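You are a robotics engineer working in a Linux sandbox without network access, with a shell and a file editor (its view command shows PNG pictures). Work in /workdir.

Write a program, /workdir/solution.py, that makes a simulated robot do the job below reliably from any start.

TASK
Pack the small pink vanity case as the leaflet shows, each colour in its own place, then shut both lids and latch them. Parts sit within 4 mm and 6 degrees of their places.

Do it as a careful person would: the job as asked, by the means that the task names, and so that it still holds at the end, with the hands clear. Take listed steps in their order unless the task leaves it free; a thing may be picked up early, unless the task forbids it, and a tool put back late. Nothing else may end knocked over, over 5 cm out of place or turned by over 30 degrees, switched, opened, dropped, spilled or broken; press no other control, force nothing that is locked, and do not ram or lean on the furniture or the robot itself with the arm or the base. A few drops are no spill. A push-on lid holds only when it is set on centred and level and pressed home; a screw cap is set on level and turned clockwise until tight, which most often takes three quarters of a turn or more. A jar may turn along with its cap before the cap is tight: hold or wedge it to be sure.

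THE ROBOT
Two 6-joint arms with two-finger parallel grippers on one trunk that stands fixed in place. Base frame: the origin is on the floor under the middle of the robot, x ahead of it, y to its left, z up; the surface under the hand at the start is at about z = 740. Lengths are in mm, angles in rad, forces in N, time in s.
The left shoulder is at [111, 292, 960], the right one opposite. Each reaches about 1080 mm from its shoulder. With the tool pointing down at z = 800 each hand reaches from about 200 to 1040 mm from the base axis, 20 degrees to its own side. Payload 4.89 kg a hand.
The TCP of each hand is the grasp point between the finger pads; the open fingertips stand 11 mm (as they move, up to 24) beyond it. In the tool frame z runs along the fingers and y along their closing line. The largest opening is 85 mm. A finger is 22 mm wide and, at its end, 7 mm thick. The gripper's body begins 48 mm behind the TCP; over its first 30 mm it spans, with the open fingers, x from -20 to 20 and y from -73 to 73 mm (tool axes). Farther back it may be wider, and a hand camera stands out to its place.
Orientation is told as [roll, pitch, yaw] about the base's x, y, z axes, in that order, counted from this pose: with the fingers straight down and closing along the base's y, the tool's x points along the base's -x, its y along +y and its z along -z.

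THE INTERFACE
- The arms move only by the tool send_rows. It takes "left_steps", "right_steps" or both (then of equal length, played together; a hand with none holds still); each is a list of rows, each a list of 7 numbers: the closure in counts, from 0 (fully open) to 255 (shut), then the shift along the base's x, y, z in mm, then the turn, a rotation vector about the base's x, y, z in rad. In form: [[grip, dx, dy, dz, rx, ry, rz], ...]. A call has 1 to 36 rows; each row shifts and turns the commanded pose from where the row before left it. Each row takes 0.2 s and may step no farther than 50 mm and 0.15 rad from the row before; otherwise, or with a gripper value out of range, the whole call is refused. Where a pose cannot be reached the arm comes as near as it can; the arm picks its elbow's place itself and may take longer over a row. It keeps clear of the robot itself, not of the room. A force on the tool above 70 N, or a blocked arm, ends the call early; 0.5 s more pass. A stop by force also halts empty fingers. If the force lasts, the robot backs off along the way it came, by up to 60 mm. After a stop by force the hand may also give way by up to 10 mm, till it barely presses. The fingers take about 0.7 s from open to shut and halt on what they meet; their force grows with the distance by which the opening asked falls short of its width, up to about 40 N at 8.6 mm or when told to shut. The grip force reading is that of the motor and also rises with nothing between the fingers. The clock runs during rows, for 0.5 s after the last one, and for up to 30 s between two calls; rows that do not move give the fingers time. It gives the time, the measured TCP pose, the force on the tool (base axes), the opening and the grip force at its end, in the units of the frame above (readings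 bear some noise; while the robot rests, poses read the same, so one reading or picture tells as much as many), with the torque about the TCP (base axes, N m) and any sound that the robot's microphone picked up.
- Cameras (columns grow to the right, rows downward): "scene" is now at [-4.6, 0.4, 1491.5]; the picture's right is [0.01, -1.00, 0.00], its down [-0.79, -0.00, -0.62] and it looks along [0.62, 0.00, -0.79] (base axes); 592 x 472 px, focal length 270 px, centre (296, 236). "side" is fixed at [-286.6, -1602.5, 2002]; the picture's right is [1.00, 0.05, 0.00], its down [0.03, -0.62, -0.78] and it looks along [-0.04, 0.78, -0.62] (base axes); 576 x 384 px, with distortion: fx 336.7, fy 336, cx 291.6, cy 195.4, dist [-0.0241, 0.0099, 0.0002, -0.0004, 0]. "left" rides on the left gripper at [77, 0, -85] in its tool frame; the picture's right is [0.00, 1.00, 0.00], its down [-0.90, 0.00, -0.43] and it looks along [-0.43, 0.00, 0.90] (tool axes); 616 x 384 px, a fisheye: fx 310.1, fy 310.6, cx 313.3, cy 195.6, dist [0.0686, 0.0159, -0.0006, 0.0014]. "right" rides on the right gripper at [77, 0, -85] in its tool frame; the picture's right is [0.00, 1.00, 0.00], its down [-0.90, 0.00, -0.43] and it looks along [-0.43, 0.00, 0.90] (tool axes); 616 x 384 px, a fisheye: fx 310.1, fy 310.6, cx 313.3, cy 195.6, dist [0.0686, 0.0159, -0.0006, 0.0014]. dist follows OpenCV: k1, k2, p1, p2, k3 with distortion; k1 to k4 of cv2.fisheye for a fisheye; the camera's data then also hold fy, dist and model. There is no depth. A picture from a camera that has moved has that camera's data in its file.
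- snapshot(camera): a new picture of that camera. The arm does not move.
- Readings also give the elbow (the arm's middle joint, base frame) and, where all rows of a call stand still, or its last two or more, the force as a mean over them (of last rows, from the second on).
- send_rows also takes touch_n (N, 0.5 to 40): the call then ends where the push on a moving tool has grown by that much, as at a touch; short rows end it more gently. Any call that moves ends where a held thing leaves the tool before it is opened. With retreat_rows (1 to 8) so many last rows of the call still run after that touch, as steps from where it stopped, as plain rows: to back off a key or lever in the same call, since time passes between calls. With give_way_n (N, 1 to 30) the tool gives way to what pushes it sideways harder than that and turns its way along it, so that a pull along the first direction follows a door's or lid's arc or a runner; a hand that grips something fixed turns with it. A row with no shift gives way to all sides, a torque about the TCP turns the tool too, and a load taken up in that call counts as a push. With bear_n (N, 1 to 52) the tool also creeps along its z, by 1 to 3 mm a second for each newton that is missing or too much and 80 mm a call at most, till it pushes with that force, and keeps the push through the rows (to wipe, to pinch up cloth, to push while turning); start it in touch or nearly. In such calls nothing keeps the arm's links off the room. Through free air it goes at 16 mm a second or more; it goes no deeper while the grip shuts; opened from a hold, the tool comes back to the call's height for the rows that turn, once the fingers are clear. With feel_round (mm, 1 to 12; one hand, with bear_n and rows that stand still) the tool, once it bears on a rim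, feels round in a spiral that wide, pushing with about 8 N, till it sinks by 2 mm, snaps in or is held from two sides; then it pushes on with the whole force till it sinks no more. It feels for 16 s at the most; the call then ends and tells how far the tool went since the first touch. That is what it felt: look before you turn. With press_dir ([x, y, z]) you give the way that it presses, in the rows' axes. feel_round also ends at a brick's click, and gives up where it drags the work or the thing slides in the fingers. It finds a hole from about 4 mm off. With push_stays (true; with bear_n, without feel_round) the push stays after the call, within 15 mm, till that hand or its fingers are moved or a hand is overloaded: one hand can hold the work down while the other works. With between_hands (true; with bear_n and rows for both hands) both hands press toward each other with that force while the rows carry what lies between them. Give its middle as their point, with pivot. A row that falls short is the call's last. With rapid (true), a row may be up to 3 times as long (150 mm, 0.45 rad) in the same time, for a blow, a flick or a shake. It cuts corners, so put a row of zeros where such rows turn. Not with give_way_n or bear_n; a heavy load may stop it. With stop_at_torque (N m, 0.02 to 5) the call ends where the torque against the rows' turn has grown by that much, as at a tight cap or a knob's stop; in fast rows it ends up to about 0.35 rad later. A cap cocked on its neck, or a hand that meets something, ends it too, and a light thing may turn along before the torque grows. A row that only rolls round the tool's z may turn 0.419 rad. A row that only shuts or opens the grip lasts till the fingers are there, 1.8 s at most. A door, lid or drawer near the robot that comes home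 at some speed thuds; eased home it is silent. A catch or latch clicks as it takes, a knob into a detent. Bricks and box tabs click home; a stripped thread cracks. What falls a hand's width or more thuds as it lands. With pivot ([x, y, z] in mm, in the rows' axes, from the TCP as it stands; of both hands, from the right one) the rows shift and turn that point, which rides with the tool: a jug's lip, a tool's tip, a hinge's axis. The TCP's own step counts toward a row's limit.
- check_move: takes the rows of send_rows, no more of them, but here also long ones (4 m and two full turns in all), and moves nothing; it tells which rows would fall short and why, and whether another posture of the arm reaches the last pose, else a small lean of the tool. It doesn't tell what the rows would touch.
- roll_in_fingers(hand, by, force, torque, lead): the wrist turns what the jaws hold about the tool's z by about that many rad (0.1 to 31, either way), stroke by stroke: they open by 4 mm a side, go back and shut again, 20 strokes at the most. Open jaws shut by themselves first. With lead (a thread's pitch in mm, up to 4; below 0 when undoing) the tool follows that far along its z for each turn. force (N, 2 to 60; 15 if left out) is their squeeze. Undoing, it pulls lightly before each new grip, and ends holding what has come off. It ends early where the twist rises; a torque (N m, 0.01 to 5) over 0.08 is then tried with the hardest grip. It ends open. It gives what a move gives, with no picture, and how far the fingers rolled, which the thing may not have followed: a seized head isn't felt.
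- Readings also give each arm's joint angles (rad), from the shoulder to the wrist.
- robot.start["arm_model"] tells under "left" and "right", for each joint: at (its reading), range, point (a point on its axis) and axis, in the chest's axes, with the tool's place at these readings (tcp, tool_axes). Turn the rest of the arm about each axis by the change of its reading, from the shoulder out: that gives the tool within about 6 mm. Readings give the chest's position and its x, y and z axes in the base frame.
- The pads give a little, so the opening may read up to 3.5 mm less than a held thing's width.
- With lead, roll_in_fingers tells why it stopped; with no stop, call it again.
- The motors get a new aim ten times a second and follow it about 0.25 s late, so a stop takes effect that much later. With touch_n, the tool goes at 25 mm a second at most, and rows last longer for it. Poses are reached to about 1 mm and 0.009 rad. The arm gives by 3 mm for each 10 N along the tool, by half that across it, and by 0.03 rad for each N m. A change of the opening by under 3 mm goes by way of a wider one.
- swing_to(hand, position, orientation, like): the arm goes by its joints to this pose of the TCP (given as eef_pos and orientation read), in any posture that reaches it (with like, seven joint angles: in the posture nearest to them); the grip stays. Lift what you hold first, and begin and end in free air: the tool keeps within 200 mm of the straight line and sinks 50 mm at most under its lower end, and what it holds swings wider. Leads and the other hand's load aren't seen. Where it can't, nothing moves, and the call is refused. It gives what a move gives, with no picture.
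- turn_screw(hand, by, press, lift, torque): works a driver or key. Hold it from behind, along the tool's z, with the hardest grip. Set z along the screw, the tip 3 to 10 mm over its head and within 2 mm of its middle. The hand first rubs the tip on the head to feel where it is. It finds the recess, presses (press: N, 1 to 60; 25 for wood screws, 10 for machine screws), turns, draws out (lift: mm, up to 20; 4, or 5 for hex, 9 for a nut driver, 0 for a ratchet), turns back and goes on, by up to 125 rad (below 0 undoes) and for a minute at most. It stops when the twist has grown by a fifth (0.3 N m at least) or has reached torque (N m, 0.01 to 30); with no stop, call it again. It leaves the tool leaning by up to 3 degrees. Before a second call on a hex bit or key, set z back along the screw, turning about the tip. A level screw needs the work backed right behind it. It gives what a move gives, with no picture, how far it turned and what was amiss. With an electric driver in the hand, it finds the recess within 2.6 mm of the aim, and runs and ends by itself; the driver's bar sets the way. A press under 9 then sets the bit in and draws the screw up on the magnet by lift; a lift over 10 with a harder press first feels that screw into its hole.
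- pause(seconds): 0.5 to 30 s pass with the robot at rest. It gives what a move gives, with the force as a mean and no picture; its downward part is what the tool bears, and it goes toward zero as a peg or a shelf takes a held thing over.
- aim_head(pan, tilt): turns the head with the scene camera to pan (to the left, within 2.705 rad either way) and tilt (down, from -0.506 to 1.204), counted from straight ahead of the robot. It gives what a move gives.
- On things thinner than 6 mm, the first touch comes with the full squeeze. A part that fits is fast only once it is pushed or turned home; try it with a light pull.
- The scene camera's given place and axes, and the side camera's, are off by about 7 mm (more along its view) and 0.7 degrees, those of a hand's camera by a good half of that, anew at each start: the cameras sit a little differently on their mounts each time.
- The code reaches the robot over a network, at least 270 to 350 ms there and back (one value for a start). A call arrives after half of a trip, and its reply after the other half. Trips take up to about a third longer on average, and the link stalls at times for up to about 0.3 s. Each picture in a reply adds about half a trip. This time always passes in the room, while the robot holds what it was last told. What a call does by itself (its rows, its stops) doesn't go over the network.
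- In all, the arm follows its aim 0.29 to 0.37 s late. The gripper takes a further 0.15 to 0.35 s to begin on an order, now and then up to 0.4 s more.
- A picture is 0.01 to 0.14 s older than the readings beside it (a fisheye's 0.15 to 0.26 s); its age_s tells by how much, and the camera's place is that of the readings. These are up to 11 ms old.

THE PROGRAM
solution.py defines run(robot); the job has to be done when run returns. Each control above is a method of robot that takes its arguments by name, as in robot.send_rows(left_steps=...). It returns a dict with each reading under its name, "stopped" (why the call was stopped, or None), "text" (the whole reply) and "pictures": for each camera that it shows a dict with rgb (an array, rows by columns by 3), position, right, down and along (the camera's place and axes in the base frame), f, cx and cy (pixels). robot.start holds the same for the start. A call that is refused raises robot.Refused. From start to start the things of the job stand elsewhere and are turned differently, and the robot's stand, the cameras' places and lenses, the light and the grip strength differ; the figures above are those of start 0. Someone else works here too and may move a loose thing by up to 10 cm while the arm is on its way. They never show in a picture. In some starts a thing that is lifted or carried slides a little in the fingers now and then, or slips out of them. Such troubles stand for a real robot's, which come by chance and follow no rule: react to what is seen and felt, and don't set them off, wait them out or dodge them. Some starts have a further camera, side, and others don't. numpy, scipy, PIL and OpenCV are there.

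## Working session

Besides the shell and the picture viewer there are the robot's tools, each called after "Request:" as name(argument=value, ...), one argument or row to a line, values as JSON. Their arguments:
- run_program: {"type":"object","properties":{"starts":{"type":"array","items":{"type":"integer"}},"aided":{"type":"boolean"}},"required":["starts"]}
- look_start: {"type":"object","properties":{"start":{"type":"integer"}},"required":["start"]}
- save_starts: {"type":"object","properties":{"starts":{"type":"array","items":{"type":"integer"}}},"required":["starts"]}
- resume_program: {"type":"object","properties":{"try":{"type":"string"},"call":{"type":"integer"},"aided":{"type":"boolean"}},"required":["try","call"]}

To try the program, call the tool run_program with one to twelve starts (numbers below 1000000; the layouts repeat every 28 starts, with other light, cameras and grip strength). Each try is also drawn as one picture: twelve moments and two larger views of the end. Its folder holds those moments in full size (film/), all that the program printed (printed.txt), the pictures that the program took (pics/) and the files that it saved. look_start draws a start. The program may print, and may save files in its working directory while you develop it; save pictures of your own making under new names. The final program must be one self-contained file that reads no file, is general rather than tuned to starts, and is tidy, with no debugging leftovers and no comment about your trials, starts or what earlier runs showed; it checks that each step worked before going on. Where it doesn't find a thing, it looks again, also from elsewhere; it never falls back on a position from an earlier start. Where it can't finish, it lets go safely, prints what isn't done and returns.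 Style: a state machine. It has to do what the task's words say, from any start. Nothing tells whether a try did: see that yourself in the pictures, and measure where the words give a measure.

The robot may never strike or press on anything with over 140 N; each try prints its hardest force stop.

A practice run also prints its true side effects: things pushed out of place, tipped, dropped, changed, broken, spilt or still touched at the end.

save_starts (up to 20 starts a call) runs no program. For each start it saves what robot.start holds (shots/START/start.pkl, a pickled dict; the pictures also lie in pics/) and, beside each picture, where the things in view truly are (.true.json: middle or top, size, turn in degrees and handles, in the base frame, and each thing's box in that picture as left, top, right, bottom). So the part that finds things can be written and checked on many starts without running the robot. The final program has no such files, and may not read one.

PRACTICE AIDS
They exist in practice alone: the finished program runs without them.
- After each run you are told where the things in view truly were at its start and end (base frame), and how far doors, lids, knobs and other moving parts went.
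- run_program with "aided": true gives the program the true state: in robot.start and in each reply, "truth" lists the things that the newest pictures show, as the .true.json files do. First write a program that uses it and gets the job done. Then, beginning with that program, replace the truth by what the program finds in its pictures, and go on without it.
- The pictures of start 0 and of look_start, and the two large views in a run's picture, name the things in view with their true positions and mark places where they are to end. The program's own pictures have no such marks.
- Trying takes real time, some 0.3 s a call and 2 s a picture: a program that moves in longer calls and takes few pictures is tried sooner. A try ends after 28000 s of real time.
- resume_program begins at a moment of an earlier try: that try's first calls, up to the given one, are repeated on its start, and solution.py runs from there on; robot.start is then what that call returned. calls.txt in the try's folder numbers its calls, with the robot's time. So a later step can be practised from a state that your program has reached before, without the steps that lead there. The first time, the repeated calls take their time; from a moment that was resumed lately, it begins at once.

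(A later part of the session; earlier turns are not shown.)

Request:
run_program(
  starts=[143,144,145,146,147,148,149,150,151,152,153,154],
)

```text
start 143: the program ran to its end; ended at 877 s after 447 calls; force stops 0; side effects: none; picture: runs/048_start143/film.png
truly, at the start (base frame, mm): case divider middle [696.0, -367.0, 776.0], turned -90.0 degrees; case divider middle [734.0, -367.0, 776.0], turned -90.0 degrees; matte lip colour middle [561.0, 162.0, 782.0], turned 4.0 degrees; matte lip colour middle [394.0, 57.0, 776.0], turned 69.0 degrees; matte lip colour middle [430.0, 16.0, 782.0], turned -67.0 degrees; matte lip colour middle [425.0, 337.0, 782.0], turned 127.0 degrees; nail lacquer middle [424.0, 129.0, 782.0], turned 59.0 degrees; nail lacquer middle [553.0, 461.0, 776.0], turned -16.0 degrees; nail lacquer middle [509.0, 248.0, 782.0], turned -14.0 degrees; skin tint middle [509.0, 375.0, 782.0], turned -16.0 degrees; skin tint middle [586.0, 319.0, 782.0], turned 25.0 degrees; small lift-out tray middle [542.0, -448.0, 766.0], turned 1.0 degrees; wispy lash box middle [745.0, 379.0, 756.0], turned -106.0 degrees; cotton pad box middle [693.0, 296.0, 756.0], turned -90.0 degrees; brow palette middle [726.0, 200.0, 756.0], turned 163.0 degrees; hoop earring box middle [701.0, 467.0, 750.0], turned -71.0 degrees
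truly, at the end (base frame, mm): case divider middle [543.0, -45.0, 781.0], turned 90.0 degrees; nail lacquer middle [583.0, -44.0, 787.0], turned -31.0 degrees; skin tint middle [502.0, -4.0, 787.0], turned -31.0 degrees; skin tint middle [501.0, -85.0, 787.0], turned 25.0 degrees; small lift-out tray middle [583.0, -44.0, 849.0], turned 90.0 degrees; wispy lash box middle [640.0, -2.0, 842.0], turned -90.0 degrees; cotton pad box middle [526.0, -87.0, 842.0], turned -90.0 degrees; brow palette middle [526.0, -2.0, 842.0], turned -90.0 degrees; hoop earring box middle [640.0, -87.0, 842.0], turned -90.0 degrees; vanity case plain lid middle [583.0, 13.0, 870.0], turned to -0.0 degrees (shut 0.0, open 135.0); vanity case handle lid middle [583.0, -101.0, 871.0], turned to -0.0 degrees (shut 0.0, open 135.0); vanity case front latch middle [508.0, -41.0, 887.0], turned to -0.0 degrees (shut 0.0, open 120.0); vanity case rear latch middle [658.0, -41.0, 887.0], turned to -0.0 degrees (shut 0.0, open 120.0); small vanity case middle [583.0, -45.0, 794.0], turned -90.0 degrees; cream work board middle [583.0, -45.0, 748.0], turned -90.0 degrees
truly, parts that move: vanity case plain lid turns from 0 (shut) to 135 (open) degrees: 135 at the start, -0 to 135 on the way, -0 at the end; vanity case handle lid turns from 0 (shut) to 135 (open) degrees: 135 at the start, -0 to 135 on the way, -0 at the end; vanity case front latch turns from 0 (shut) to 120 (open) degrees: 120 at the start, -0 to 120 on the way, -0 at the end; vanity case rear latch turns from 0 (shut) to 120 (open) degrees: 120 at the start, -0 to 120 on the way, -0 at the end
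The case is packed, shut and latched.

start 144: the program ran to its end; ended at 1063 s after 577 calls; force stops 0; side effects: none; picture: runs/048_start144/film.png
truly, at the start (base frame, mm): case divider middle [546.0, -367.0, 776.0], turned -90.0 degrees; case divider middle [584.0, -367.0, 776.0], turned -90.0 degrees; matte lip colour middle [245.0, 177.0, 776.0], turned 171.0 degrees; matte lip colour middle [272.0, 111.0, 782.0], turned 116.0 degrees; matte lip colour middle [333.0, 205.0, 782.0], turned -69.0 degrees; matte lip colour middle [241.0, 400.0, 776.0], turned -115.0 degrees; nail lacquer middle [603.0, 470.0, 776.0], turned 123.0 degrees; nail lacquer middle [597.0, 118.0, 782.0], turned 7.0 degrees; nail lacquer middle [358.0, 262.0, 782.0], turned -54.0 degrees; skin tint middle [659.0, 198.0, 776.0], turned 26.0 degrees; skin tint middle [451.0, 184.0, 782.0], turned 175.0 degrees; small lift-out tray middle [381.0, -334.0, 766.0], turned -177.0 degrees; wispy lash box middle [449.0, 451.0, 753.0], turned -169.0 degrees; cotton pad box middle [567.0, 293.0, 756.0], turned -36.0 degrees; brow palette middle [323.0, 413.0, 755.0], turned -104.0 degrees; hoop earring box middle [435.0, 254.0, 756.0], turned -5.0 degrees
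truly, at the end (base frame, mm): case divider middle [473.0, -44.0, 781.0], turned 90.0 degrees; case divider middle [393.0, -44.0, 781.0], turned 90.0 degrees; matte lip colour middle [515.0, -25.0, 787.0], turned 101.0 degrees; matte lip colour middle [514.0, -67.0, 787.0], turned -9.0 degrees; nail lacquer middle [432.0, 11.0, 787.0], turned -163.0 degrees; skin tint middle [353.0, -5.0, 787.0], turned 47.0 degrees; small lift-out tray middle [434.0, -44.0, 849.0], turned -90.0 degrees; wispy lash box middle [491.0, -2.0, 842.0], turned 90.0 degrees; cotton pad box middle [376.0, -86.0, 842.0], turned -90.0 degrees; brow palette middle [376.0, -3.0, 842.0], turned -90.0 degrees; hoop earring box middle [492.0, -86.0, 842.0], turned 90.0 degrees; vanity case plain lid middle [433.0, 13.0, 870.0], turned to -0.0 degrees (shut 0.0, open 135.0); vanity case handle lid middle [433.0, -101.0, 871.0], turned to -0.0 degrees (shut 0.0, open 135.0); vanity case front latch middle [358.0, -41.0, 887.0], turned to -0.0 degrees (shut 0.0, open 120.0); vanity case rear latch middle [508.0, -41.0, 887.0], turned to -0.0 degrees (shut 0.0, open 120.0); small vanity case middle [433.0, -45.0, 794.0], turned -90.0 degrees
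truly, parts that move: vanity case plain lid turns from 0 (shut) to 135 (open) degrees: 135 at the start, -0 to 135 on the way, -0 at the end; vanity case handle lid turns from 0 (shut) to 135 (open) degrees: 135 at the start, -0 to 135 on the way, -0 at the end; vanity case rear latch turns from 0 (shut) to 120 (open) degrees: 120 at the start, -0 to 120 on the way, -0 at the end; vanity case front latch turns from 0 (shut) to 120 (open) degrees: 120 at the start, -0 to 120 on the way, -0 at the end
The cream skin tint slipped out of the fingers and is looked for again.
The brown skin tint slipped out of the fingers and is looked for again.
The green box slipped out of the fingers and is looked for again.
The case is packed, shut and latched.

start 145: the program ran to its end; ended at 969 s after 522 calls; force stops 0; side effects: none; picture: runs/048_start145/film.png
truly, at the start (base frame, mm): case divider middle [646.0, -467.0, 776.0], turned -90.0 degrees; case divider middle [684.0, -467.0, 776.0], turned -90.0 degrees; matte lip colour middle [341.0, 218.0, 776.0], turned 51.0 degrees; matte lip colour middle [519.0, 261.0, 782.0], turned -91.0 degrees; matte lip colour middle [496.0, 370.0, 776.0], turned -24.0 degrees; matte lip colour middle [694.0, 354.0, 751.0], turned -1.0 degrees; nail lacquer middle [729.0, 190.0, 776.0], turned 172.0 degrees; nail lacquer middle [373.0, 323.0, 776.0], turned 155.0 degrees; nail lacquer middle [369.0, 53.0, 782.0], turned -2.0 degrees; skin tint middle [388.0, 399.0, 776.0], turned 117.0 degrees; skin tint middle [798.0, 180.0, 776.0], turned -50.0 degrees; small lift-out tray middle [488.0, -467.0, 766.0], turned -90.0 degrees; wispy lash box middle [612.0, 307.0, 756.0], turned -56.0 degrees; cotton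 pad box middle [619.0, 210.0, 756.0], turned 100.0 degrees; brow palette middle [598.0, 117.0, 756.0], turned 89.0 degrees; hoop earring box middle [474.0, 117.0, 756.0], turned 168.0 degrees
truly, at the end (base frame, mm): case divider middle [573.0, -144.0, 781.0], turned 90.0 degrees; case divider middle [493.0, -144.0, 781.0], turned 90.0 degrees; matte lip colour middle [614.0, -83.0, 787.0], turned 156.0 degrees; matte lip colour middle [614.0, -125.0, 787.0], turned -91.0 degrees; matte lip colour middle [614.0, -166.0, 787.0], turned -39.0 degrees; matte lip colour middle [614.0, -209.0, 787.0], turned 123.0 degrees; nail lacquer middle [533.0, -145.0, 787.0], turned 155.0 degrees; nail lacquer middle [533.0, -201.0, 787.0], turned -47.0 degrees; skin tint middle [452.0, -105.0, 787.0], turned 102.0 degrees; skin tint middle [452.0, -185.0, 787.0], turned -35.0 degrees; small lift-out tray middle [533.0, -145.0, 849.0], turned -90.0 degrees; wispy lash box middle [590.0, -102.0, 842.0], turned -90.0 degrees; cotton pad box middle [474.0, -188.0, 842.0], turned 90.0 degrees; brow palette middle [474.0, -103.0, 842.0], turned 90.0 degrees; hoop earring box middle [590.0, -189.0, 842.0], turned -90.0 degrees; vanity case plain lid middle [533.0, -87.0, 870.0], turned to -0.0 degrees (shut 0.0, open 135.0)
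truly, parts that move: vanity case plain lid turns from 0 (shut) to 135 (open) degrees: -0 at the start, -0 to -0 on the way, -0 at the end
The case is packed, shut and latched.

start 146: the program ran to its end; ended at 879 s after 458 calls; force stops 0; side effects: none; picture: runs/048_start146/film.png
truly, at the start (base frame, mm): case divider middle [746.0, -317.0, 776.0], turned -90.0 degrees; case divider middle [784.0, -317.0, 776.0], turned -90.0 degrees; matte lip colour middle [516.0, 557.0, 776.0], turned 130.0 degrees; matte lip colour middle [504.0, 371.0, 782.0], turned 12.0 degrees; matte lip colour middle [443.0, 243.0, 776.0], turned 167.0 degrees; matte lip colour middle [477.0, 496.0, 776.0], turned -137.0 degrees; nail lacquer middle [601.0, 525.0, 776.0], turned -14.0 degrees; nail lacquer middle [440.0, 366.0, 776.0], turned -130.0 degrees; nail lacquer middle [547.0, 399.0, 782.0], turned -173.0 degrees; skin tint middle [484.0, 430.0, 782.0], turned 38.0 degrees; skin tint middle [481.0, 304.0, 782.0], turned -48.0 degrees; small lift-out tray middle [636.0, -363.0, 766.0], turned -180.0 degrees; wispy lash box middle [790.0, 467.0, 755.0], turned 103.0 degrees; cotton pad box middle [633.0, 423.0, 756.0], turned 94.0 degrees; brow palette middle [743.0, 269.0, 756.0], turned -90.0 degrees; hoop earring box middle [589.0, 243.0, 756.0], turned 52.0 degrees
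truly, at the end (base frame, mm): case divider middle [673.0, 6.0, 781.0], turned 90.0 degrees; case divider middle [593.0, 5.0, 781.0], turned 90.0 degrees; matte lip colour middle [713.0, 68.0, 787.0], turned -170.0 degrees; matte lip colour middle [714.0, -15.0, 787.0], turned 167.0 degrees; matte lip colour middle [713.0, -57.0, 787.0], turned 103.0 degrees; nail lacquer middle [633.0, 62.0, 787.0], turned 46.0 degrees; nail lacquer middle [633.0, 6.0, 787.0], turned -144.0 degrees; nail lacquer middle [632.0, -50.0, 787.0], turned 82.0 degrees; skin tint middle [552.0, 46.0, 787.0], turned 22.0 degrees; skin tint middle [552.0, -34.0, 787.0], turned -48.0 degrees; small lift-out tray middle [633.0, 5.0, 849.0], turned -90.0 degrees; wispy lash box middle [690.0, 48.0, 842.0], turned 90.0 degrees; cotton pad box middle [576.0, -37.0, 842.0], turned 90.0 degrees; brow palette middle [576.0, 48.0, 842.0], turned -90.0 degrees; hoop earring box middle [690.0, -36.0, 842.0], turned 90.0 degrees; vanity case handle lid middle [633.0, -50.0, 871.0], turned to -0.0 degrees (shut 0.0, open 135.0)
truly, parts that move: vanity case handle lid turns from 0 (shut) to 135 (open) degrees: -0 at the start, -0 to -0 on the way, -0 at the end
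The case is packed, shut and latched.

start 147: the program ran to its end; ended at 1057 s after 547 calls; force stops 0; side effects: none; picture: runs/048_start147/film.png
truly, at the start (base frame, mm): case divider middle [596.0, -417.0, 776.0], turned -90.0 degrees; case divider middle [634.0, -417.0, 776.0], turned -90.0 degrees; matte lip colour middle [633.0, 245.0, 782.0], turned -34.0 degrees; matte lip colour middle [326.0, 238.0, 782.0], turned 153.0 degrees; matte lip colour middle [325.0, -142.0, 782.0], turned -88.0 degrees; matte lip colour middle [575.0, 167.0, 782.0], turned -47.0 degrees; nail lacquer middle [288.0, 143.0, 776.0], turned -126.0 degrees; nail lacquer middle [413.0, 219.0, 782.0], turned -174.0 degrees; nail lacquer middle [448.0, 460.0, 776.0], turned -139.0 degrees; skin tint middle [500.0, 261.0, 782.0], turned -157.0 degrees; skin tint middle [521.0, 125.0, 782.0], turned 179.0 degrees; small lift-out tray middle [394.0, -436.0, 766.0], turned -13.0 degrees; wispy lash box middle [633.0, 398.0, 753.0], turned 146.0 degrees; cotton pad box middle [568.0, 280.0, 756.0], turned -6.0 degrees; brow palette middle [785.0, 131.0, 750.0], turned -104.0 degrees; hoop earring box middle [336.0, 387.0, 753.0], turned 127.0 degrees
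truly, at the end (base frame, mm): case divider middle [523.0, -94.0, 781.0], turned 90.0 degrees; case divider middle [443.0, -95.0, 781.0], turned 90.0 degrees; matte lip colour middle [565.0, -74.0, 787.0], turned 168.0 degrees; matte lip colour middle [564.0, -116.0, 787.0], turned -82.0 degrees; nail lacquer middle [482.0, -38.0, 787.0], turned -6.0 degrees; nail lacquer middle [482.0, -151.0, 787.0], turned 102.0 degrees; skin tint middle [401.0, -55.0, 787.0], turned -171.0 degrees; small lift-out tray middle [483.0, -94.0, 849.0], turned 90.0 degrees; wispy lash box middle [540.0, -52.0, 842.0], turned 90.0 degrees; cotton pad box middle [424.0, -137.0, 842.0], turned -90.0 degrees; brow palette middle [425.0, -52.0, 842.0], turned -90.0 degrees; hoop earring box middle [540.0, -138.0, 842.0], turned 89.0 degrees; vanity case plain lid middle [483.0, -37.0, 870.0], turned to -0.0 degrees (shut 0.0, open 135.0); vanity case handle lid middle [483.0, -151.0, 871.0], turned to -0.0 degrees (shut 0.0, open 135.0); vanity case front latch middle [408.0, -91.0, 887.0], turned to -0.0 degrees (shut 0.0, open 120.0); vanity case rear latch middle [558.0, -91.0, 887.0], turned to -0.0 degrees (shut 0.0, open 120.0)
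truly, parts that move: vanity case plain lid turns from 0 (shut) to 135 (open) degrees: -0 at the start, -0 to -0 on the way, -0 at the end; vanity case handle lid turns from 0 (shut) to 135 (open) degrees: -0 at the start, -0 to -0 on the way, -0 at the end; vanity case front latch turns from 0 (shut) to 120 (open) degrees: -0 at the start, -0 to -0 on the way, -0 at the end; vanity case rear latch turns from 0 (shut) to 120 (open) degrees: -0 at the start, -0 to -0 on the way, -0 at the end
The cream skin tint slipped out of the fingers and is looked for again.
The case is packed, shut and latched.

start 148: the program ran to its end; ended at 825 s after 446 calls; force stops 0; side effects: none; picture: runs/048_start148/film.png
truly, at the start (base frame, mm): case divider middle [696.0, -367.0, 776.0], turned -90.0 degrees; case divider middle [734.0, -367.0, 776.0], turned -90.0 degrees; matte lip colour middle [495.0, 298.0, 782.0], turned -128.0 degrees; matte lip colour middle [534.0, 357.0, 782.0], turned 166.0 degrees; matte lip colour middle [425.0, 458.0, 776.0], turned -164.0 degrees; matte lip colour middle [657.0, 307.0, 782.0], turned 99.0 degrees; nail lacquer middle [652.0, 436.0, 776.0], turned -69.0 degrees; nail lacquer middle [586.0, 164.0, 782.0], turned 7.0 degrees; nail lacquer middle [712.0, 307.0, 782.0], turned -135.0 degrees; skin tint middle [588.0, 453.0, 776.0], turned -124.0 degrees; skin tint middle [494.0, 431.0, 776.0], turned -173.0 degrees; small lift-out tray middle [493.0, -348.0, 766.0], turned -8.0 degrees; wispy lash box middle [628.0, 362.0, 756.0], turned -86.0 degrees; cotton pad box middle [873.0, 382.0, 750.0], turned 160.0 degrees; brow palette middle [725.0, 243.0, 756.0], turned -96.0 degrees; hoop earring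 box middle [420.0, 324.0, 756.0], turned 99.0 degrees
truly, at the end (base frame, mm): case divider middle [543.0, -45.0, 781.0], turned 90.0 degrees; case divider middle [623.0, -45.0, 781.0], turned 90.0 degrees; nail lacquer middle [582.0, 12.0, 787.0], turned 6.0 degrees; nail lacquer middle [584.0, -45.0, 787.0], turned -68.0 degrees; nail lacquer middle [583.0, -101.0, 787.0], turned 135.0 degrees; skin tint middle [501.0, -5.0, 787.0], turned -138.0 degrees; skin tint middle [502.0, -84.0, 787.0], turned 172.0 degrees; small lift-out tray middle [583.0, -45.0, 849.0], turned 90.0 degrees; wispy lash box middle [640.0, -2.0, 842.0], turned -90.0 degrees; cotton pad box middle [525.0, -88.0, 842.0], turned 90.0 degrees; brow palette middle [525.0, -2.0, 842.0], turned -90.0 degrees; hoop earring box middle [641.0, -87.0, 842.0], turned 90.0 degrees; vanity case handle lid middle [583.0, -101.0, 871.0], turned to -0.0 degrees (shut 0.0, open 135.0); vanity case plain lid middle [583.0, 13.0, 870.0], turned to -0.0 degrees (shut 0.0, open 135.0); vanity case front latch middle [508.0, -41.0, 887.0], turned to -0.0 degrees (shut 0.0, open 120.0); vanity case rear latch middle [658.0, -41.0, 887.0], turned to -0.0 degrees (shut 0.0, open 120.0)
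truly, parts that move: vanity case handle lid turns from 0 (shut) to 135 (open) degrees: -0 at the start, -0 to -0 on the way, -0 at the end; vanity case plain lid turns from 0 (shut) to 135 (open) degrees: -0 at the start, -0 to -0 on the way, -0 at the end; vanity case front latch turns from 0 (shut) to 120 (open) degrees: -0 at the start, -0 to -0 on the way, -0 at the end; vanity case rear latch turns from 0 (shut) to 120 (open) degrees: -0 at the start, -0 to -0 on the way, -0 at the end
The case is packed, shut and latched.

start 149: the program ran to its end; ended at 941 s after 469 calls; force stops 0; side effects: none; picture: runs/048_start149/film.png
truly, at the start (base frame, mm): case divider middle [596.0, -317.0, 776.0], turned -90.0 degrees; case divider middle [634.0, -317.0, 776.0], turned -90.0 degrees; matte lip colour middle [331.0, 257.0, 782.0], turned 166.0 degrees; matte lip colour middle [520.0, 378.0, 782.0], turned 9.0 degrees; matte lip colour middle [294.0, 340.0, 776.0], turned 104.0 degrees; matte lip colour middle [338.0, 505.0, 776.0], turned -171.0 degrees; nail lacquer middle [442.0, 538.0, 776.0], turned 142.0 degrees; nail lacquer middle [388.0, 489.0, 776.0], turned -1.0 degrees; nail lacquer middle [374.0, 234.0, 782.0], turned -170.0 degrees; skin tint middle [475.0, 350.0, 782.0], turned -90.0 degrees; skin tint middle [716.0, 361.0, 758.0], turned 84.0 degrees; small lift-out tray middle [417.0, -275.0, 766.0], turned 81.0 degrees; wispy lash box middle [738.0, 274.0, 750.0], turned 36.0 degrees; cotton pad box middle [624.0, 492.0, 750.0], turned -88.0 degrees; brow palette middle [595.0, 316.0, 756.0], turned 0.0 degrees; hoop earring box middle [437.0, 291.0, 756.0], turned 94.0 degrees
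truly, at the end (base frame, mm): case divider middle [523.0, 5.0, 781.0], turned 90.0 degrees; case divider middle [443.0, 6.0, 781.0], turned 90.0 degrees; matte lip colour middle [563.0, 68.0, 787.0], turned -89.0 degrees; matte lip colour middle [563.0, 26.0, 787.0], turned -6.0 degrees; matte lip colour middle [563.0, -16.0, 787.0], turned -47.0 degrees; matte lip colour middle [563.0, -58.0, 787.0], turned -36.0 degrees; nail lacquer middle [483.0, 62.0, 787.0], turned -158.0 degrees; nail lacquer middle [484.0, 5.0, 787.0], turned -31.0 degrees; nail lacquer middle [482.0, -52.0, 787.0], turned -155.0 degrees; skin tint middle [402.0, 45.0, 787.0], turned -105.0 degrees; skin tint middle [400.0, -36.0, 787.0], turned -74.0 degrees; small lift-out tray middle [483.0, 5.0, 849.0], turned 90.0 degrees; wispy lash box middle [540.0, 47.0, 842.0], turned 90.0 degrees; cotton pad box middle [425.0, -38.0, 842.0], turned -90.0 degrees; brow palette middle [425.0, 48.0, 842.0], turned -90.0 degrees; hoop earring box middle [540.0, -38.0, 842.0], turned 90.0 degrees
The case is packed, shut and latched.

start 150: the program ran to its end; ended at 888 s after 471 calls; force stops 0; side effects: none; picture: runs/048_start150/film.png
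truly, at the start (base frame, mm): case divider middle [696.0, -417.0, 776.0], turned -90.0 degrees; case divider middle [734.0, -417.0, 776.0], turned -90.0 degrees; matte lip colour middle [488.0, 219.0, 782.0], turned -15.0 degrees; matte lip colour middle [440.0, 391.0, 751.0], turned 180.0 degrees; matte lip colour middle [456.0, 450.0, 776.0], turned 20.0 degrees; matte lip colour middle [538.0, 235.0, 782.0], turned -48.0 degrees; nail lacquer middle [416.0, 254.0, 782.0], turned -22.0 degrees; nail lacquer middle [424.0, 47.0, 782.0], turned 142.0 degrees; nail lacquer middle [655.0, 403.0, 776.0], turned 36.0 degrees; skin tint middle [749.0, 236.0, 782.0], turned 154.0 degrees; skin tint middle [648.0, 247.0, 782.0], turned -48.0 degrees; small lift-out tray middle [565.0, -436.0, 766.0], turned -179.0 degrees; wispy lash box middle [693.0, 323.0, 756.0], turned -90.0 degrees; cotton pad box middle [878.0, 264.0, 750.0], turned 159.0 degrees; brow palette middle [570.0, 445.0, 750.0], turned -14.0 degrees; hoop earring box middle [583.0, 171.0, 756.0], turned -90.0 degrees
truly, at the end (base frame, mm): case divider middle [624.0, -94.0, 781.0], turned 90.0 degrees; case divider middle [543.0, -95.0, 781.0], turned 90.0 degrees; matte lip colour middle [664.0, -31.0, 787.0], turned 90.0 degrees; matte lip colour middle [664.0, -74.0, 787.0], turned 40.0 degrees; matte lip colour middle [664.0, -116.0, 787.0], turned -10.0 degrees; matte lip colour middle [664.0, -158.0, 787.0], turned -138.0 degrees; nail lacquer middle [583.0, -38.0, 787.0], turned 69.0 degrees; nail lacquer middle [582.0, -151.0, 787.0], turned -69.0 degrees; skin tint middle [502.0, -55.0, 787.0], turned 154.0 degrees; skin tint middle [502.0, -134.0, 787.0], turned -47.0 degrees; small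 lift-out tray middle [584.0, -94.0, 849.0], turned -90.0 degrees; wispy lash box middle [642.0, -51.0, 842.0], turned -90.0 degrees; cotton pad box middle [526.0, -137.0, 842.0], turned 90.0 degrees; brow palette middle [525.0, -52.0, 842.0], turned -90.0 degrees; hoop earring box middle [641.0, -136.0, 842.0], turned -90.0 degrees; vanity case handle lid middle [583.0, -151.0, 871.0], turned to -0.0 degrees (shut 0.0, open 135.0)
truly, parts that move: vanity case handle lid turns from 0 (shut) to 135 (open) degrees: -0 at the start, -0 to -0 on the way, -0 at the end
The case is packed, shut and latched.

start 151: the program ran to its end; ended at 992 s after 538 calls; force stops 0; side effects: none; picture: runs/048_start151/film.png
truly, at the start (base frame, mm): case divider middle [696.0, -367.0, 776.0], turned -90.0 degrees; case divider middle [734.0, -367.0, 776.0], turned -90.0 degrees; matte lip colour middle [647.0, 296.0, 782.0], turned 155.0 degrees; matte lip colour middle [592.0, 283.0, 782.0], turned 155.0 degrees; matte lip colour middle [416.0, -5.0, 782.0], turned 134.0 degrees; matte lip colour middle [497.0, 273.0, 782.0], turned -161.0 degrees; nail lacquer middle [592.0, 332.0, 782.0], turned 24.0 degrees; nail lacquer middle [458.0, 404.0, 782.0], turned -108.0 degrees; nail lacquer middle [587.0, 468.0, 754.0], turned -1.0 degrees; skin tint middle [537.0, 475.0, 776.0], turned -57.0 degrees; skin tint middle [745.0, 290.0, 782.0], turned -41.0 degrees; small lift-out tray middle [538.0, -367.0, 766.0], turned -90.0 degrees; wispy lash box middle [693.0, 373.0, 756.0], turned -90.0 degrees; cotton pad box middle [786.0, 385.0, 753.0], turned 168.0 degrees; brow palette middle [712.0, 215.0, 756.0], turned -86.0 degrees; hoop earring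 box middle [583.0, 221.0, 756.0], turned -90.0 degrees
truly, at the end (base frame, mm): case divider middle [542.0, -45.0, 781.0], turned 90.0 degrees; case divider middle [623.0, -45.0, 781.0], turned 90.0 degrees; matte lip colour middle [665.0, 18.0, 787.0], turned -116.0 degrees; matte lip colour middle [663.0, -25.0, 787.0], turned -160.0 degrees; matte lip colour middle [664.0, -65.0, 787.0], turned 134.0 degrees; matte lip colour middle [664.0, -107.0, 787.0], turned 109.0 degrees; nail lacquer middle [583.0, 12.0, 787.0], turned 114.0 degrees; nail lacquer middle [582.0, -44.0, 787.0], turned -124.0 degrees; nail lacquer middle [584.0, -100.0, 787.0], turned -179.0 degrees; skin tint middle [502.0, -5.0, 787.0], turned -87.0 degrees; skin tint middle [502.0, -84.0, 787.0], turned -42.0 degrees; small lift-out tray middle [583.0, -46.0, 849.0], turned -90.0 degrees; wispy lash box middle [640.0, -3.0, 842.0], turned -90.0 degrees; cotton pad box middle [525.0, -87.0, 842.0], turned 90.0 degrees; brow palette middle [526.0, -3.0, 842.0], turned -90.0 degrees; hoop earring box middle [640.0, -88.0, 842.0], turned -91.0 degrees
The case is packed, shut and latched.

start 152: the program ran to its end; ended at 978 s after 517 calls; force stops 0; side effects: none; picture: runs/048_start152/film.png
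truly, at the start (base frame, mm): case divider middle [646.0, -317.0, 776.0], turned -90.0 degrees; case divider middle [684.0, -317.0, 776.0], turned -90.0 degrees; matte lip colour middle [439.0, 507.0, 776.0], turned -89.0 degrees; matte lip colour middle [537.0, 498.0, 776.0], turned -41.0 degrees; matte lip colour middle [369.0, -9.0, 782.0], turned 60.0 degrees; matte lip colour middle [583.0, 402.0, 782.0], turned -28.0 degrees; nail lacquer middle [366.0, 237.0, 782.0], turned 68.0 degrees; nail lacquer middle [511.0, 255.0, 782.0], turned -135.0 degrees; nail lacquer middle [366.0, 492.0, 776.0], turned -82.0 degrees; skin tint middle [445.0, 335.0, 782.0], turned -107.0 degrees; skin tint middle [487.0, 415.0, 782.0], turned -99.0 degrees; small lift-out tray middle [479.0, -348.0, 766.0], turned 179.0 degrees; wispy lash box middle [722.0, 520.0, 750.0], turned -138.0 degrees; cotton pad box middle [643.0, 346.0, 756.0], turned -90.0 degrees; brow palette middle [623.0, 233.0, 756.0], turned -78.0 degrees; hoop earring box middle [748.0, 319.0, 750.0], turned -100.0 degrees
truly, at the end (base frame, mm): case divider middle [493.0, 5.0, 781.0], turned 90.0 degrees; case divider middle [573.0, 6.0, 781.0], turned 90.0 degrees; matte lip colour middle [615.0, 67.0, 787.0], turned -29.0 degrees; matte lip colour middle [614.0, 26.0, 787.0], turned -71.0 degrees; matte lip colour middle [614.0, -15.0, 787.0], turned 60.0 degrees; matte lip colour middle [614.0, -57.0, 787.0], turned -133.0 degrees; nail lacquer middle [532.0, -51.0, 787.0], turned 139.0 degrees; skin tint middle [452.0, 46.0, 787.0], turned -122.0 degrees; skin tint middle [451.0, -36.0, 787.0], turned -103.0 degrees; small lift-out tray middle [533.0, 5.0, 849.0], turned -90.0 degrees; wispy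 lash box middle [591.0, 49.0, 842.0], turned -90.0 degrees; cotton pad box middle [475.0, -37.0, 842.0], turned -90.0 degrees; brow palette middle [474.0, 48.0, 842.0], turned -90.0 degrees; hoop earring box middle [590.0, -36.0, 842.0], turned -91.0 degrees; vanity case plain lid middle [533.0, 63.0, 870.0], turned to -0.0 degrees (shut 0.0, open 135.0); vanity case handle lid middle [533.0, -51.0, 871.0], turned to -0.0 degrees (shut 0.0, open 135.0)
truly, parts that move: vanity case plain lid turns from 0 (shut) to 135 (open) degrees: -0 at the start, -0 to -0 on the way, -0 at the end; vanity case handle lid turns from 0 (shut) to 135 (open) degrees: -0 at the start, -0 to -0 on the way, -0 at the end
The brown skin tint slipped out of the fingers and is looked for again.
The case is packed, shut and latched.

start 153: the program ran to its end; ended at 905 s after 476 calls; force stops 0; side effects: none; picture: runs/048_start153/film.png
truly, at the start (base frame, mm): case divider middle [596.0, -417.0, 776.0], turned -90.0 degrees; case divider middle [634.0, -417.0, 776.0], turned -90.0 degrees; matte lip colour middle [292.0, -106.0, 776.0], turned 1.0 degrees; matte lip colour middle [329.0, 98.0, 782.0], turned -132.0 degrees; matte lip colour middle [400.0, 419.0, 776.0], turned -29.0 degrees; matte lip colour middle [542.0, 396.0, 751.0], turned 6.0 degrees; nail lacquer middle [452.0, 438.0, 776.0], turned 93.0 degrees; nail lacquer middle [510.0, 397.0, 776.0], turned 178.0 degrees; nail lacquer middle [375.0, 330.0, 782.0], turned -10.0 degrees; skin tint middle [697.0, 346.0, 776.0], turned 127.0 degrees; skin tint middle [391.0, 173.0, 782.0], turned 91.0 degrees; small lift-out tray middle [440.0, -472.0, 766.0], turned -72.0 degrees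; wispy lash box middle [569.0, 293.0, 756.0], turned 5.0 degrees; cotton pad box middle [747.0, 209.0, 750.0], turned -2.0 degrees; brow palette middle [602.0, 181.0, 756.0], turned 158.0 degrees; hoop earring box middle [478.0, 139.0, 756.0], turned -64.0 degrees
truly, at the end (base frame, mm): case divider middle [523.0, -95.0, 781.0], turned 90.0 degrees; case divider middle [443.0, -95.0, 781.0], turned 90.0 degrees; matte lip colour middle [563.0, -31.0, 787.0], turned 151.0 degrees; matte lip colour middle [563.0, -73.0, 787.0], turned -131.0 degrees; matte lip colour middle [563.0, -115.0, 787.0], turned -58.0 degrees; matte lip colour middle [564.0, -158.0, 787.0], turned 32.0 degrees; nail lacquer middle [484.0, -38.0, 787.0], turned 153.0 degrees; nail lacquer middle [483.0, -95.0, 787.0], turned 164.0 degrees; nail lacquer middle [482.0, -151.0, 787.0], turned -114.0 degrees; skin tint middle [402.0, -54.0, 787.0], turned 127.0 degrees; skin tint middle [402.0, -134.0, 787.0], turned 136.0 degrees; small lift-out tray middle [483.0, -95.0, 849.0], turned 90.0 degrees; wispy lash box middle [541.0, -51.0, 842.0], turned 90.0 degrees; cotton pad box middle [425.0, -137.0, 842.0], turned 90.0 degrees; brow palette middle [425.0, -51.0, 842.0], turned -90.0 degrees; hoop earring box middle [540.0, -137.0, 842.0], turned -91.0 degrees
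The case is packed, shut and latched.

start 154: the program ran to its end; ended at 1068 s after 541 calls; force stops 0; side effects: none; picture: runs/048_start154/film.png
truly, at the start (base frame, mm): case divider middle [596.0, -467.0, 776.0], turned -90.0 degrees; case divider middle [634.0, -467.0, 776.0], turned -90.0 degrees; matte lip colour middle [401.0, 202.0, 782.0], turned -21.0 degrees; matte lip colour middle [460.0, 262.0, 782.0], turned -42.0 degrees; matte lip colour middle [601.0, 101.0, 782.0], turned 112.0 degrees; matte lip colour middle [329.0, 102.0, 782.0], turned -175.0 degrees; nail lacquer middle [394.0, 68.0, 782.0], turned 79.0 degrees; nail lacquer middle [412.0, 143.0, 782.0], turned 62.0 degrees; nail lacquer middle [331.0, -12.0, 782.0], turned 134.0 degrees; skin tint middle [377.0, 367.0, 776.0], turned 29.0 degrees; skin tint middle [475.0, 370.0, 757.0], turned -3.0 degrees; small lift-out tray middle [421.0, -457.0, 766.0], turned 13.0 degrees; wispy lash box middle [648.0, 373.0, 750.0], turned -83.0 degrees; cotton pad box middle [593.0, 196.0, 756.0], turned -90.0 degrees; brow palette middle [503.0, 104.0, 756.0], turned -45.0 degrees; hoop earring box middle [720.0, 182.0, 750.0], turned -56.0 degrees
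truly, at the end (base frame, mm): case divider middle [523.0, -144.0, 781.0], turned 90.0 degrees; case divider middle [443.0, -146.0, 781.0], turned 90.0 degrees; matte lip colour middle [563.0, -83.0, 787.0], turned 84.0 degrees; matte lip colour middle [563.0, -123.0, 787.0], turned -42.0 degrees; matte lip colour middle [565.0, -209.0, 787.0], turned 125.0 degrees; nail lacquer middle [484.0, -89.0, 787.0], turned -117.0 degrees; nail lacquer middle [484.0, -144.0, 787.0], turned 76.0 degrees; nail lacquer middle [483.0, -201.0, 787.0], turned 59.0 degrees; skin tint middle [401.0, -186.0, 787.0], turned 179.0 degrees; small lift-out tray middle [483.0, -144.0, 849.0], turned 90.0 degrees; wispy lash box middle [539.0, -103.0, 842.0], turned -90.0 degrees; cotton pad box middle [426.0, -188.0, 842.0], turned -90.0 degrees; brow palette middle [425.0, -103.0, 842.0], turned 90.0 degrees; hoop earring box middle [540.0, -188.0, 842.0], turned -90.0 degrees; vanity case plain lid middle [483.0, -87.0, 870.0], turned to -0.0 degrees (shut 0.0, open 135.0); vanity case handle lid middle [483.0, -201.0, 871.0], turned to -0.0 degrees (shut 0.0, open 135.0)
truly, parts that move: vanity case plain lid turns from 0 (shut) to 135 (open) degrees: -0 at the start, -0 to -0 on the way, -0 at the end; vanity case handle lid turns from 0 (shut) to 135 (open) degrees: -0 at the start, -0 to -0 on the way, -0 at the end
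The case is packed, shut and latched.
```

```bash
cd /workdir; grep -H "DETOUR\|NARROW\|REACH\|BARRED\|MISS\|DROPPED\|shove\|swung\|found inside" runs/048_*/dev.txt | cut -c15-150; python chk.py 048 | cut -c1-200
```

```text
144/dev.txt:[267 504] DROPPED cream skin tint [226.  242.  917.4]
144/dev.txt:[317 585] DROPPED brown skin tint [ 17.3 232.  917.8]
144/dev.txt:[480 863] DROPPED green box [ 79.5 541.9 872.5]
145/dev.txt:[438 790] shove lilac box 50 [0.02 1.   0.  ] [-0.01 -0.34 -0.94]
147/dev.txt:[266 516] DROPPED cream skin tint [ 17.3 356.5 918.7]
147/dev.txt:[435 822] shove lilac box 50 [0.23 0.97 0.  ] [-0.08 -0.33 -0.94]
151/dev.txt:[455 815] shove lemon box 50 [0.76 0.65 0.  ] [ 0.42 -0.49 -0.76]
151/dev.txt:[455 815] NARROW 25 4.27 [ -60.   427.  1001.5] [-47.6 234.  874.3]
152/dev.txt:[286 544] DROPPED brown skin tint [ -63.7  199.9 1039.8]
048_start143 inspections 3 searches: []
048_start144 inspections 3 searches: ['left 509.9s after 7 calls', 'left 592.9s after 7 calls', 'left 820.6s after 7 calls', 'left 868.8s after 7 calls']
048_start145 inspections 4 searches: ['left 814.3s after 8 calls']
048_start146 inspections 3 searches: []
048_start147 inspections 3 searches: ['left 522.9s after 7 calls', 'left 848.7s after 8 calls', 'left 895.0s after 6 calls']
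048_start148 inspections 3 searches: []
048_start149 inspections 3 searches: []
048_start150 inspections 3 searches: []
048_start151 inspections 3 searches: ['left 794.1s after 7 calls', 'left 837.9s after 8 calls']
048_start152 inspections 3 searches: ['left 550.1s after 8 calls', 'left 745.0s after 6 calls']
048_start153 inspections 3 searches: []
048_start154 inspections 3 searches: []
```

View /workdir/v/a.png

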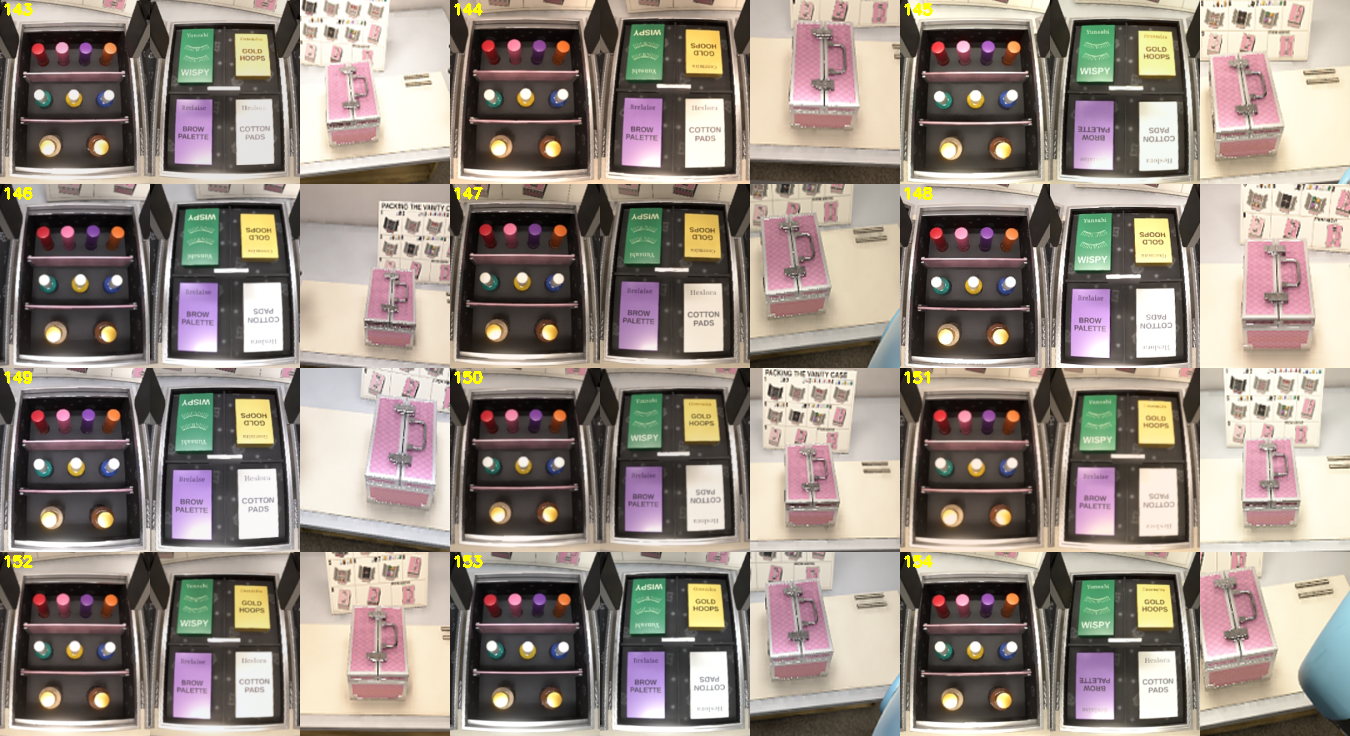

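```bash
cd /workdir && ls; cat fin.py; cat chk.py; ls runs 2>/dev/null | tail -5
```

```text
__pycache__
bx.py
bx2.py
bx3.py
cal.pkl
cal0.pkl
cal3.pkl
cam.py
chk.py
drop1.py
drop2.py
drop3.py
drop_tail.py
ds.sh
dv.py
e1.py
e2.py
ed.py
fin.py
fit1.py
ft.py
hsv.pkl
lay.py
ld.py
lg.py
lib1.py
m006.pkl
mk.sh
mont.py
ms.py
ms2.py
o1.txt
o2.txt
old
oor.py
perch_tail.py
pics
probe_tail.py
pv.py
rd.py
replay.py
rs.py
runs
scenes.pkl
shots
sm.py
solution.py
src
st.py
start0
stop_tail.py
strayfits.pkl
strays.pkl
summ.py
sv.py
t1.py
t10.py
t11.py
t12.py
t13.py
t14.py
t15.py
t16.py
t17.py
t18.py
t19.py
t2.py
t20.py
t21.py
t22.py
t23.py
t24.py
t25.py
t26.py
t27.py
t28.py
t29.py
t2b.py
t3.py
t30.py
t31.py
t32.py
t33.py
t34.py
t35.py
t36.py
t37.py
t38.py
t4.py
t5.py
t6.py
t7.py
t8.py
t9.py
tc.py
tc2.py
tc3.py
tc4.py
th.py
tk.py
tl.py
tl1.py
tmp.py
trough_tail.py
tt.py
tv.py
v
"""builds the clean solution.py"""
import glob,re,ast,sys
parts=[]
for f in sorted(glob.glob('src/[a-r]_*.py')):
    lines=[l for l in open(f).read().split('\n') if not re.match(r'\s*(dev\(|dev_plan )',l)]
    parts.append('\n'.join(lines).strip('\n'))
s='\n\n\n'.join(parts)+'\n'
tree=ast.parse(s)
assert not re.search(r'\bdev\b|truth|open\(',s)
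for i,l in enumerate(s.split('\n')):
    if len(l)>120: print('long',i+1,l)
names=[n.id for n in ast.walk(tree) if isinstance(n,ast.Name) and isinstance(n.ctx,ast.Load)]+[n.attr for n in ast.walk(tree) if isinstance(n,ast.Attribute) and isinstance(n.ctx,ast.Load)]
defs=[n.name for n in ast.walk(tree) if isinstance(n,(ast.FunctionDef,ast.ClassDef))]+[n.id for n in ast.walk(tree) if isinstance(n,ast.Name) and isinstance(n.ctx,ast.Store)]+[n.attr for n in ast.walk(tree) if isinstance(n,ast.Attribute) and isinstance(n.ctx,ast.Store)]
print('unused:',sorted(set(d for d in defs if d not in names and not d.startswith('_'))))
for fn in ast.walk(tree):
    if isinstance(fn,ast.FunctionDef):
        used={n.id for n in ast.walk(fn) if isinstance(n,ast.Name) and isinstance(n.ctx,ast.Load)}
        st={n.id for n in ast.walk(fn) if isinstance(n,ast.Name) and isinstance(n.ctx,ast.Store)}|{a.arg for a in fn.args.args}
        if st-used-{'_','self'}: print('unused in',fn.name,st-used-{'_','self'})
import builtins
known=set(defs)|set(dir(builtins))|{a.arg for n in ast.walk(tree) if isinstance(n,ast.arguments) for a in n.args+([n.vararg] if n.vararg else [])+([n.kwarg] if n.kwarg else [])+n.kwonlyargs}|{'collections','functools','math','cv2','np','Rotation','refusal'}
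print('undefined:',{n.id for n in ast.walk(tree) if isinstance(n,ast.Name)}-known)
open(sys.argv[1] if len(sys.argv)>1 else 'solution.py','w').write(s); print(s.count('\n'),'lines')
"""python chk.py <run>...: montage of the tubes, the boxes and the end of clean runs; lists repeated searches"""
import sys,glob,json,re,cv2,numpy as np
rows=[]
for d in sorted((d for r in sys.argv[1:] for d in glob.glob('runs/%s*'%r)),key=lambda d:int(d.split('start')[1])):
    J=[(f,json.load(open(f))) for f in sorted(glob.glob(d+'/pics/*_left.json'))][1:]
    calls=[l.split() for l in open(d+'/calls.txt')]
    allp=sorted(glob.glob(d+'/pics/*.json'))
    allp=[f for f in allp if not f.split('/')[-1].startswith('000')]
    snaps=[i for i,c in enumerate(calls) if c[3]=='snapshot']
    C=np.array(J[-1][1]['position'])+[50,0,0]
    top=[f for f,j in J if np.linalg.norm(np.array(j['position'])-C+[50,0,0])<12]
    ev=[]
    for k,f in enumerate(allp):
        p=np.array(json.load(open(f))['position'])-[C[0],C[1],0]
        if k>30 and (('left' in f and np.linalg.norm(p-[150,150,1100])<12) or ('right' in f and np.linalg.norm(p-[50,-420,1090])<12)):
            ev.append('%s %ss after %d calls'%(f.split('_')[-1][:-5],calls[snaps[k]][1],snaps[k]-snaps[k-1]-1))
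    print(d[5:],'inspections',len(top),'searches:',ev)
    ims=[]
    def crop(f): return cv2.imread(f.replace('.json','.png'))[::-1,::-1][35:365,168:438]
    pre=[f for f in top]
    lum=[crop(f) for f in pre]
    tubes=max(lum[:-2] if len(lum)>2 else lum,key=lambda im:(cv2.cvtColor(im[40:290,60:210],cv2.COLOR_BGR2HSV)[...,1]>120).sum()*(im[40:290,60:210].mean()<110))
    end=cv2.imread(sorted(glob.glob(d+'/film/*.png'))[-1]); h,w=end.shape[:2]
    q=C-[-4.6,0.4,0]; q=np.r_[q[:2],870-1491.5]; z=q@[0.62,0,-0.79]; u=int(w/592*(296-270*q[1]/z)); v=int(h/472*(236+270*(q@[-0.79,0,-0.62])/z)); r=int(w/592*60)
    e=cv2.resize(end[max(0,v-r):v+r,u-r:u+r],(150,184),interpolation=cv2.INTER_CUBIC)
    im=np.hstack([cv2.resize(tubes,(150,184),interpolation=cv2.INTER_AREA),cv2.resize(lum[-1],(150,184),interpolation=cv2.INTER_AREA),e])
    cv2.putText(im,d.split('start')[1],(2,14),0,0.5,(0,255,255),2); rows.append(im)
rows+=[rows[0]*0]*(-len(rows)%3)
cv2.imwrite('v/a.png',np.vstack([np.hstack(rows[i:i+3]) for i in range(0,len(rows),3)]))
048_start150
048_start151
048_start152
048_start153
048_start154
```

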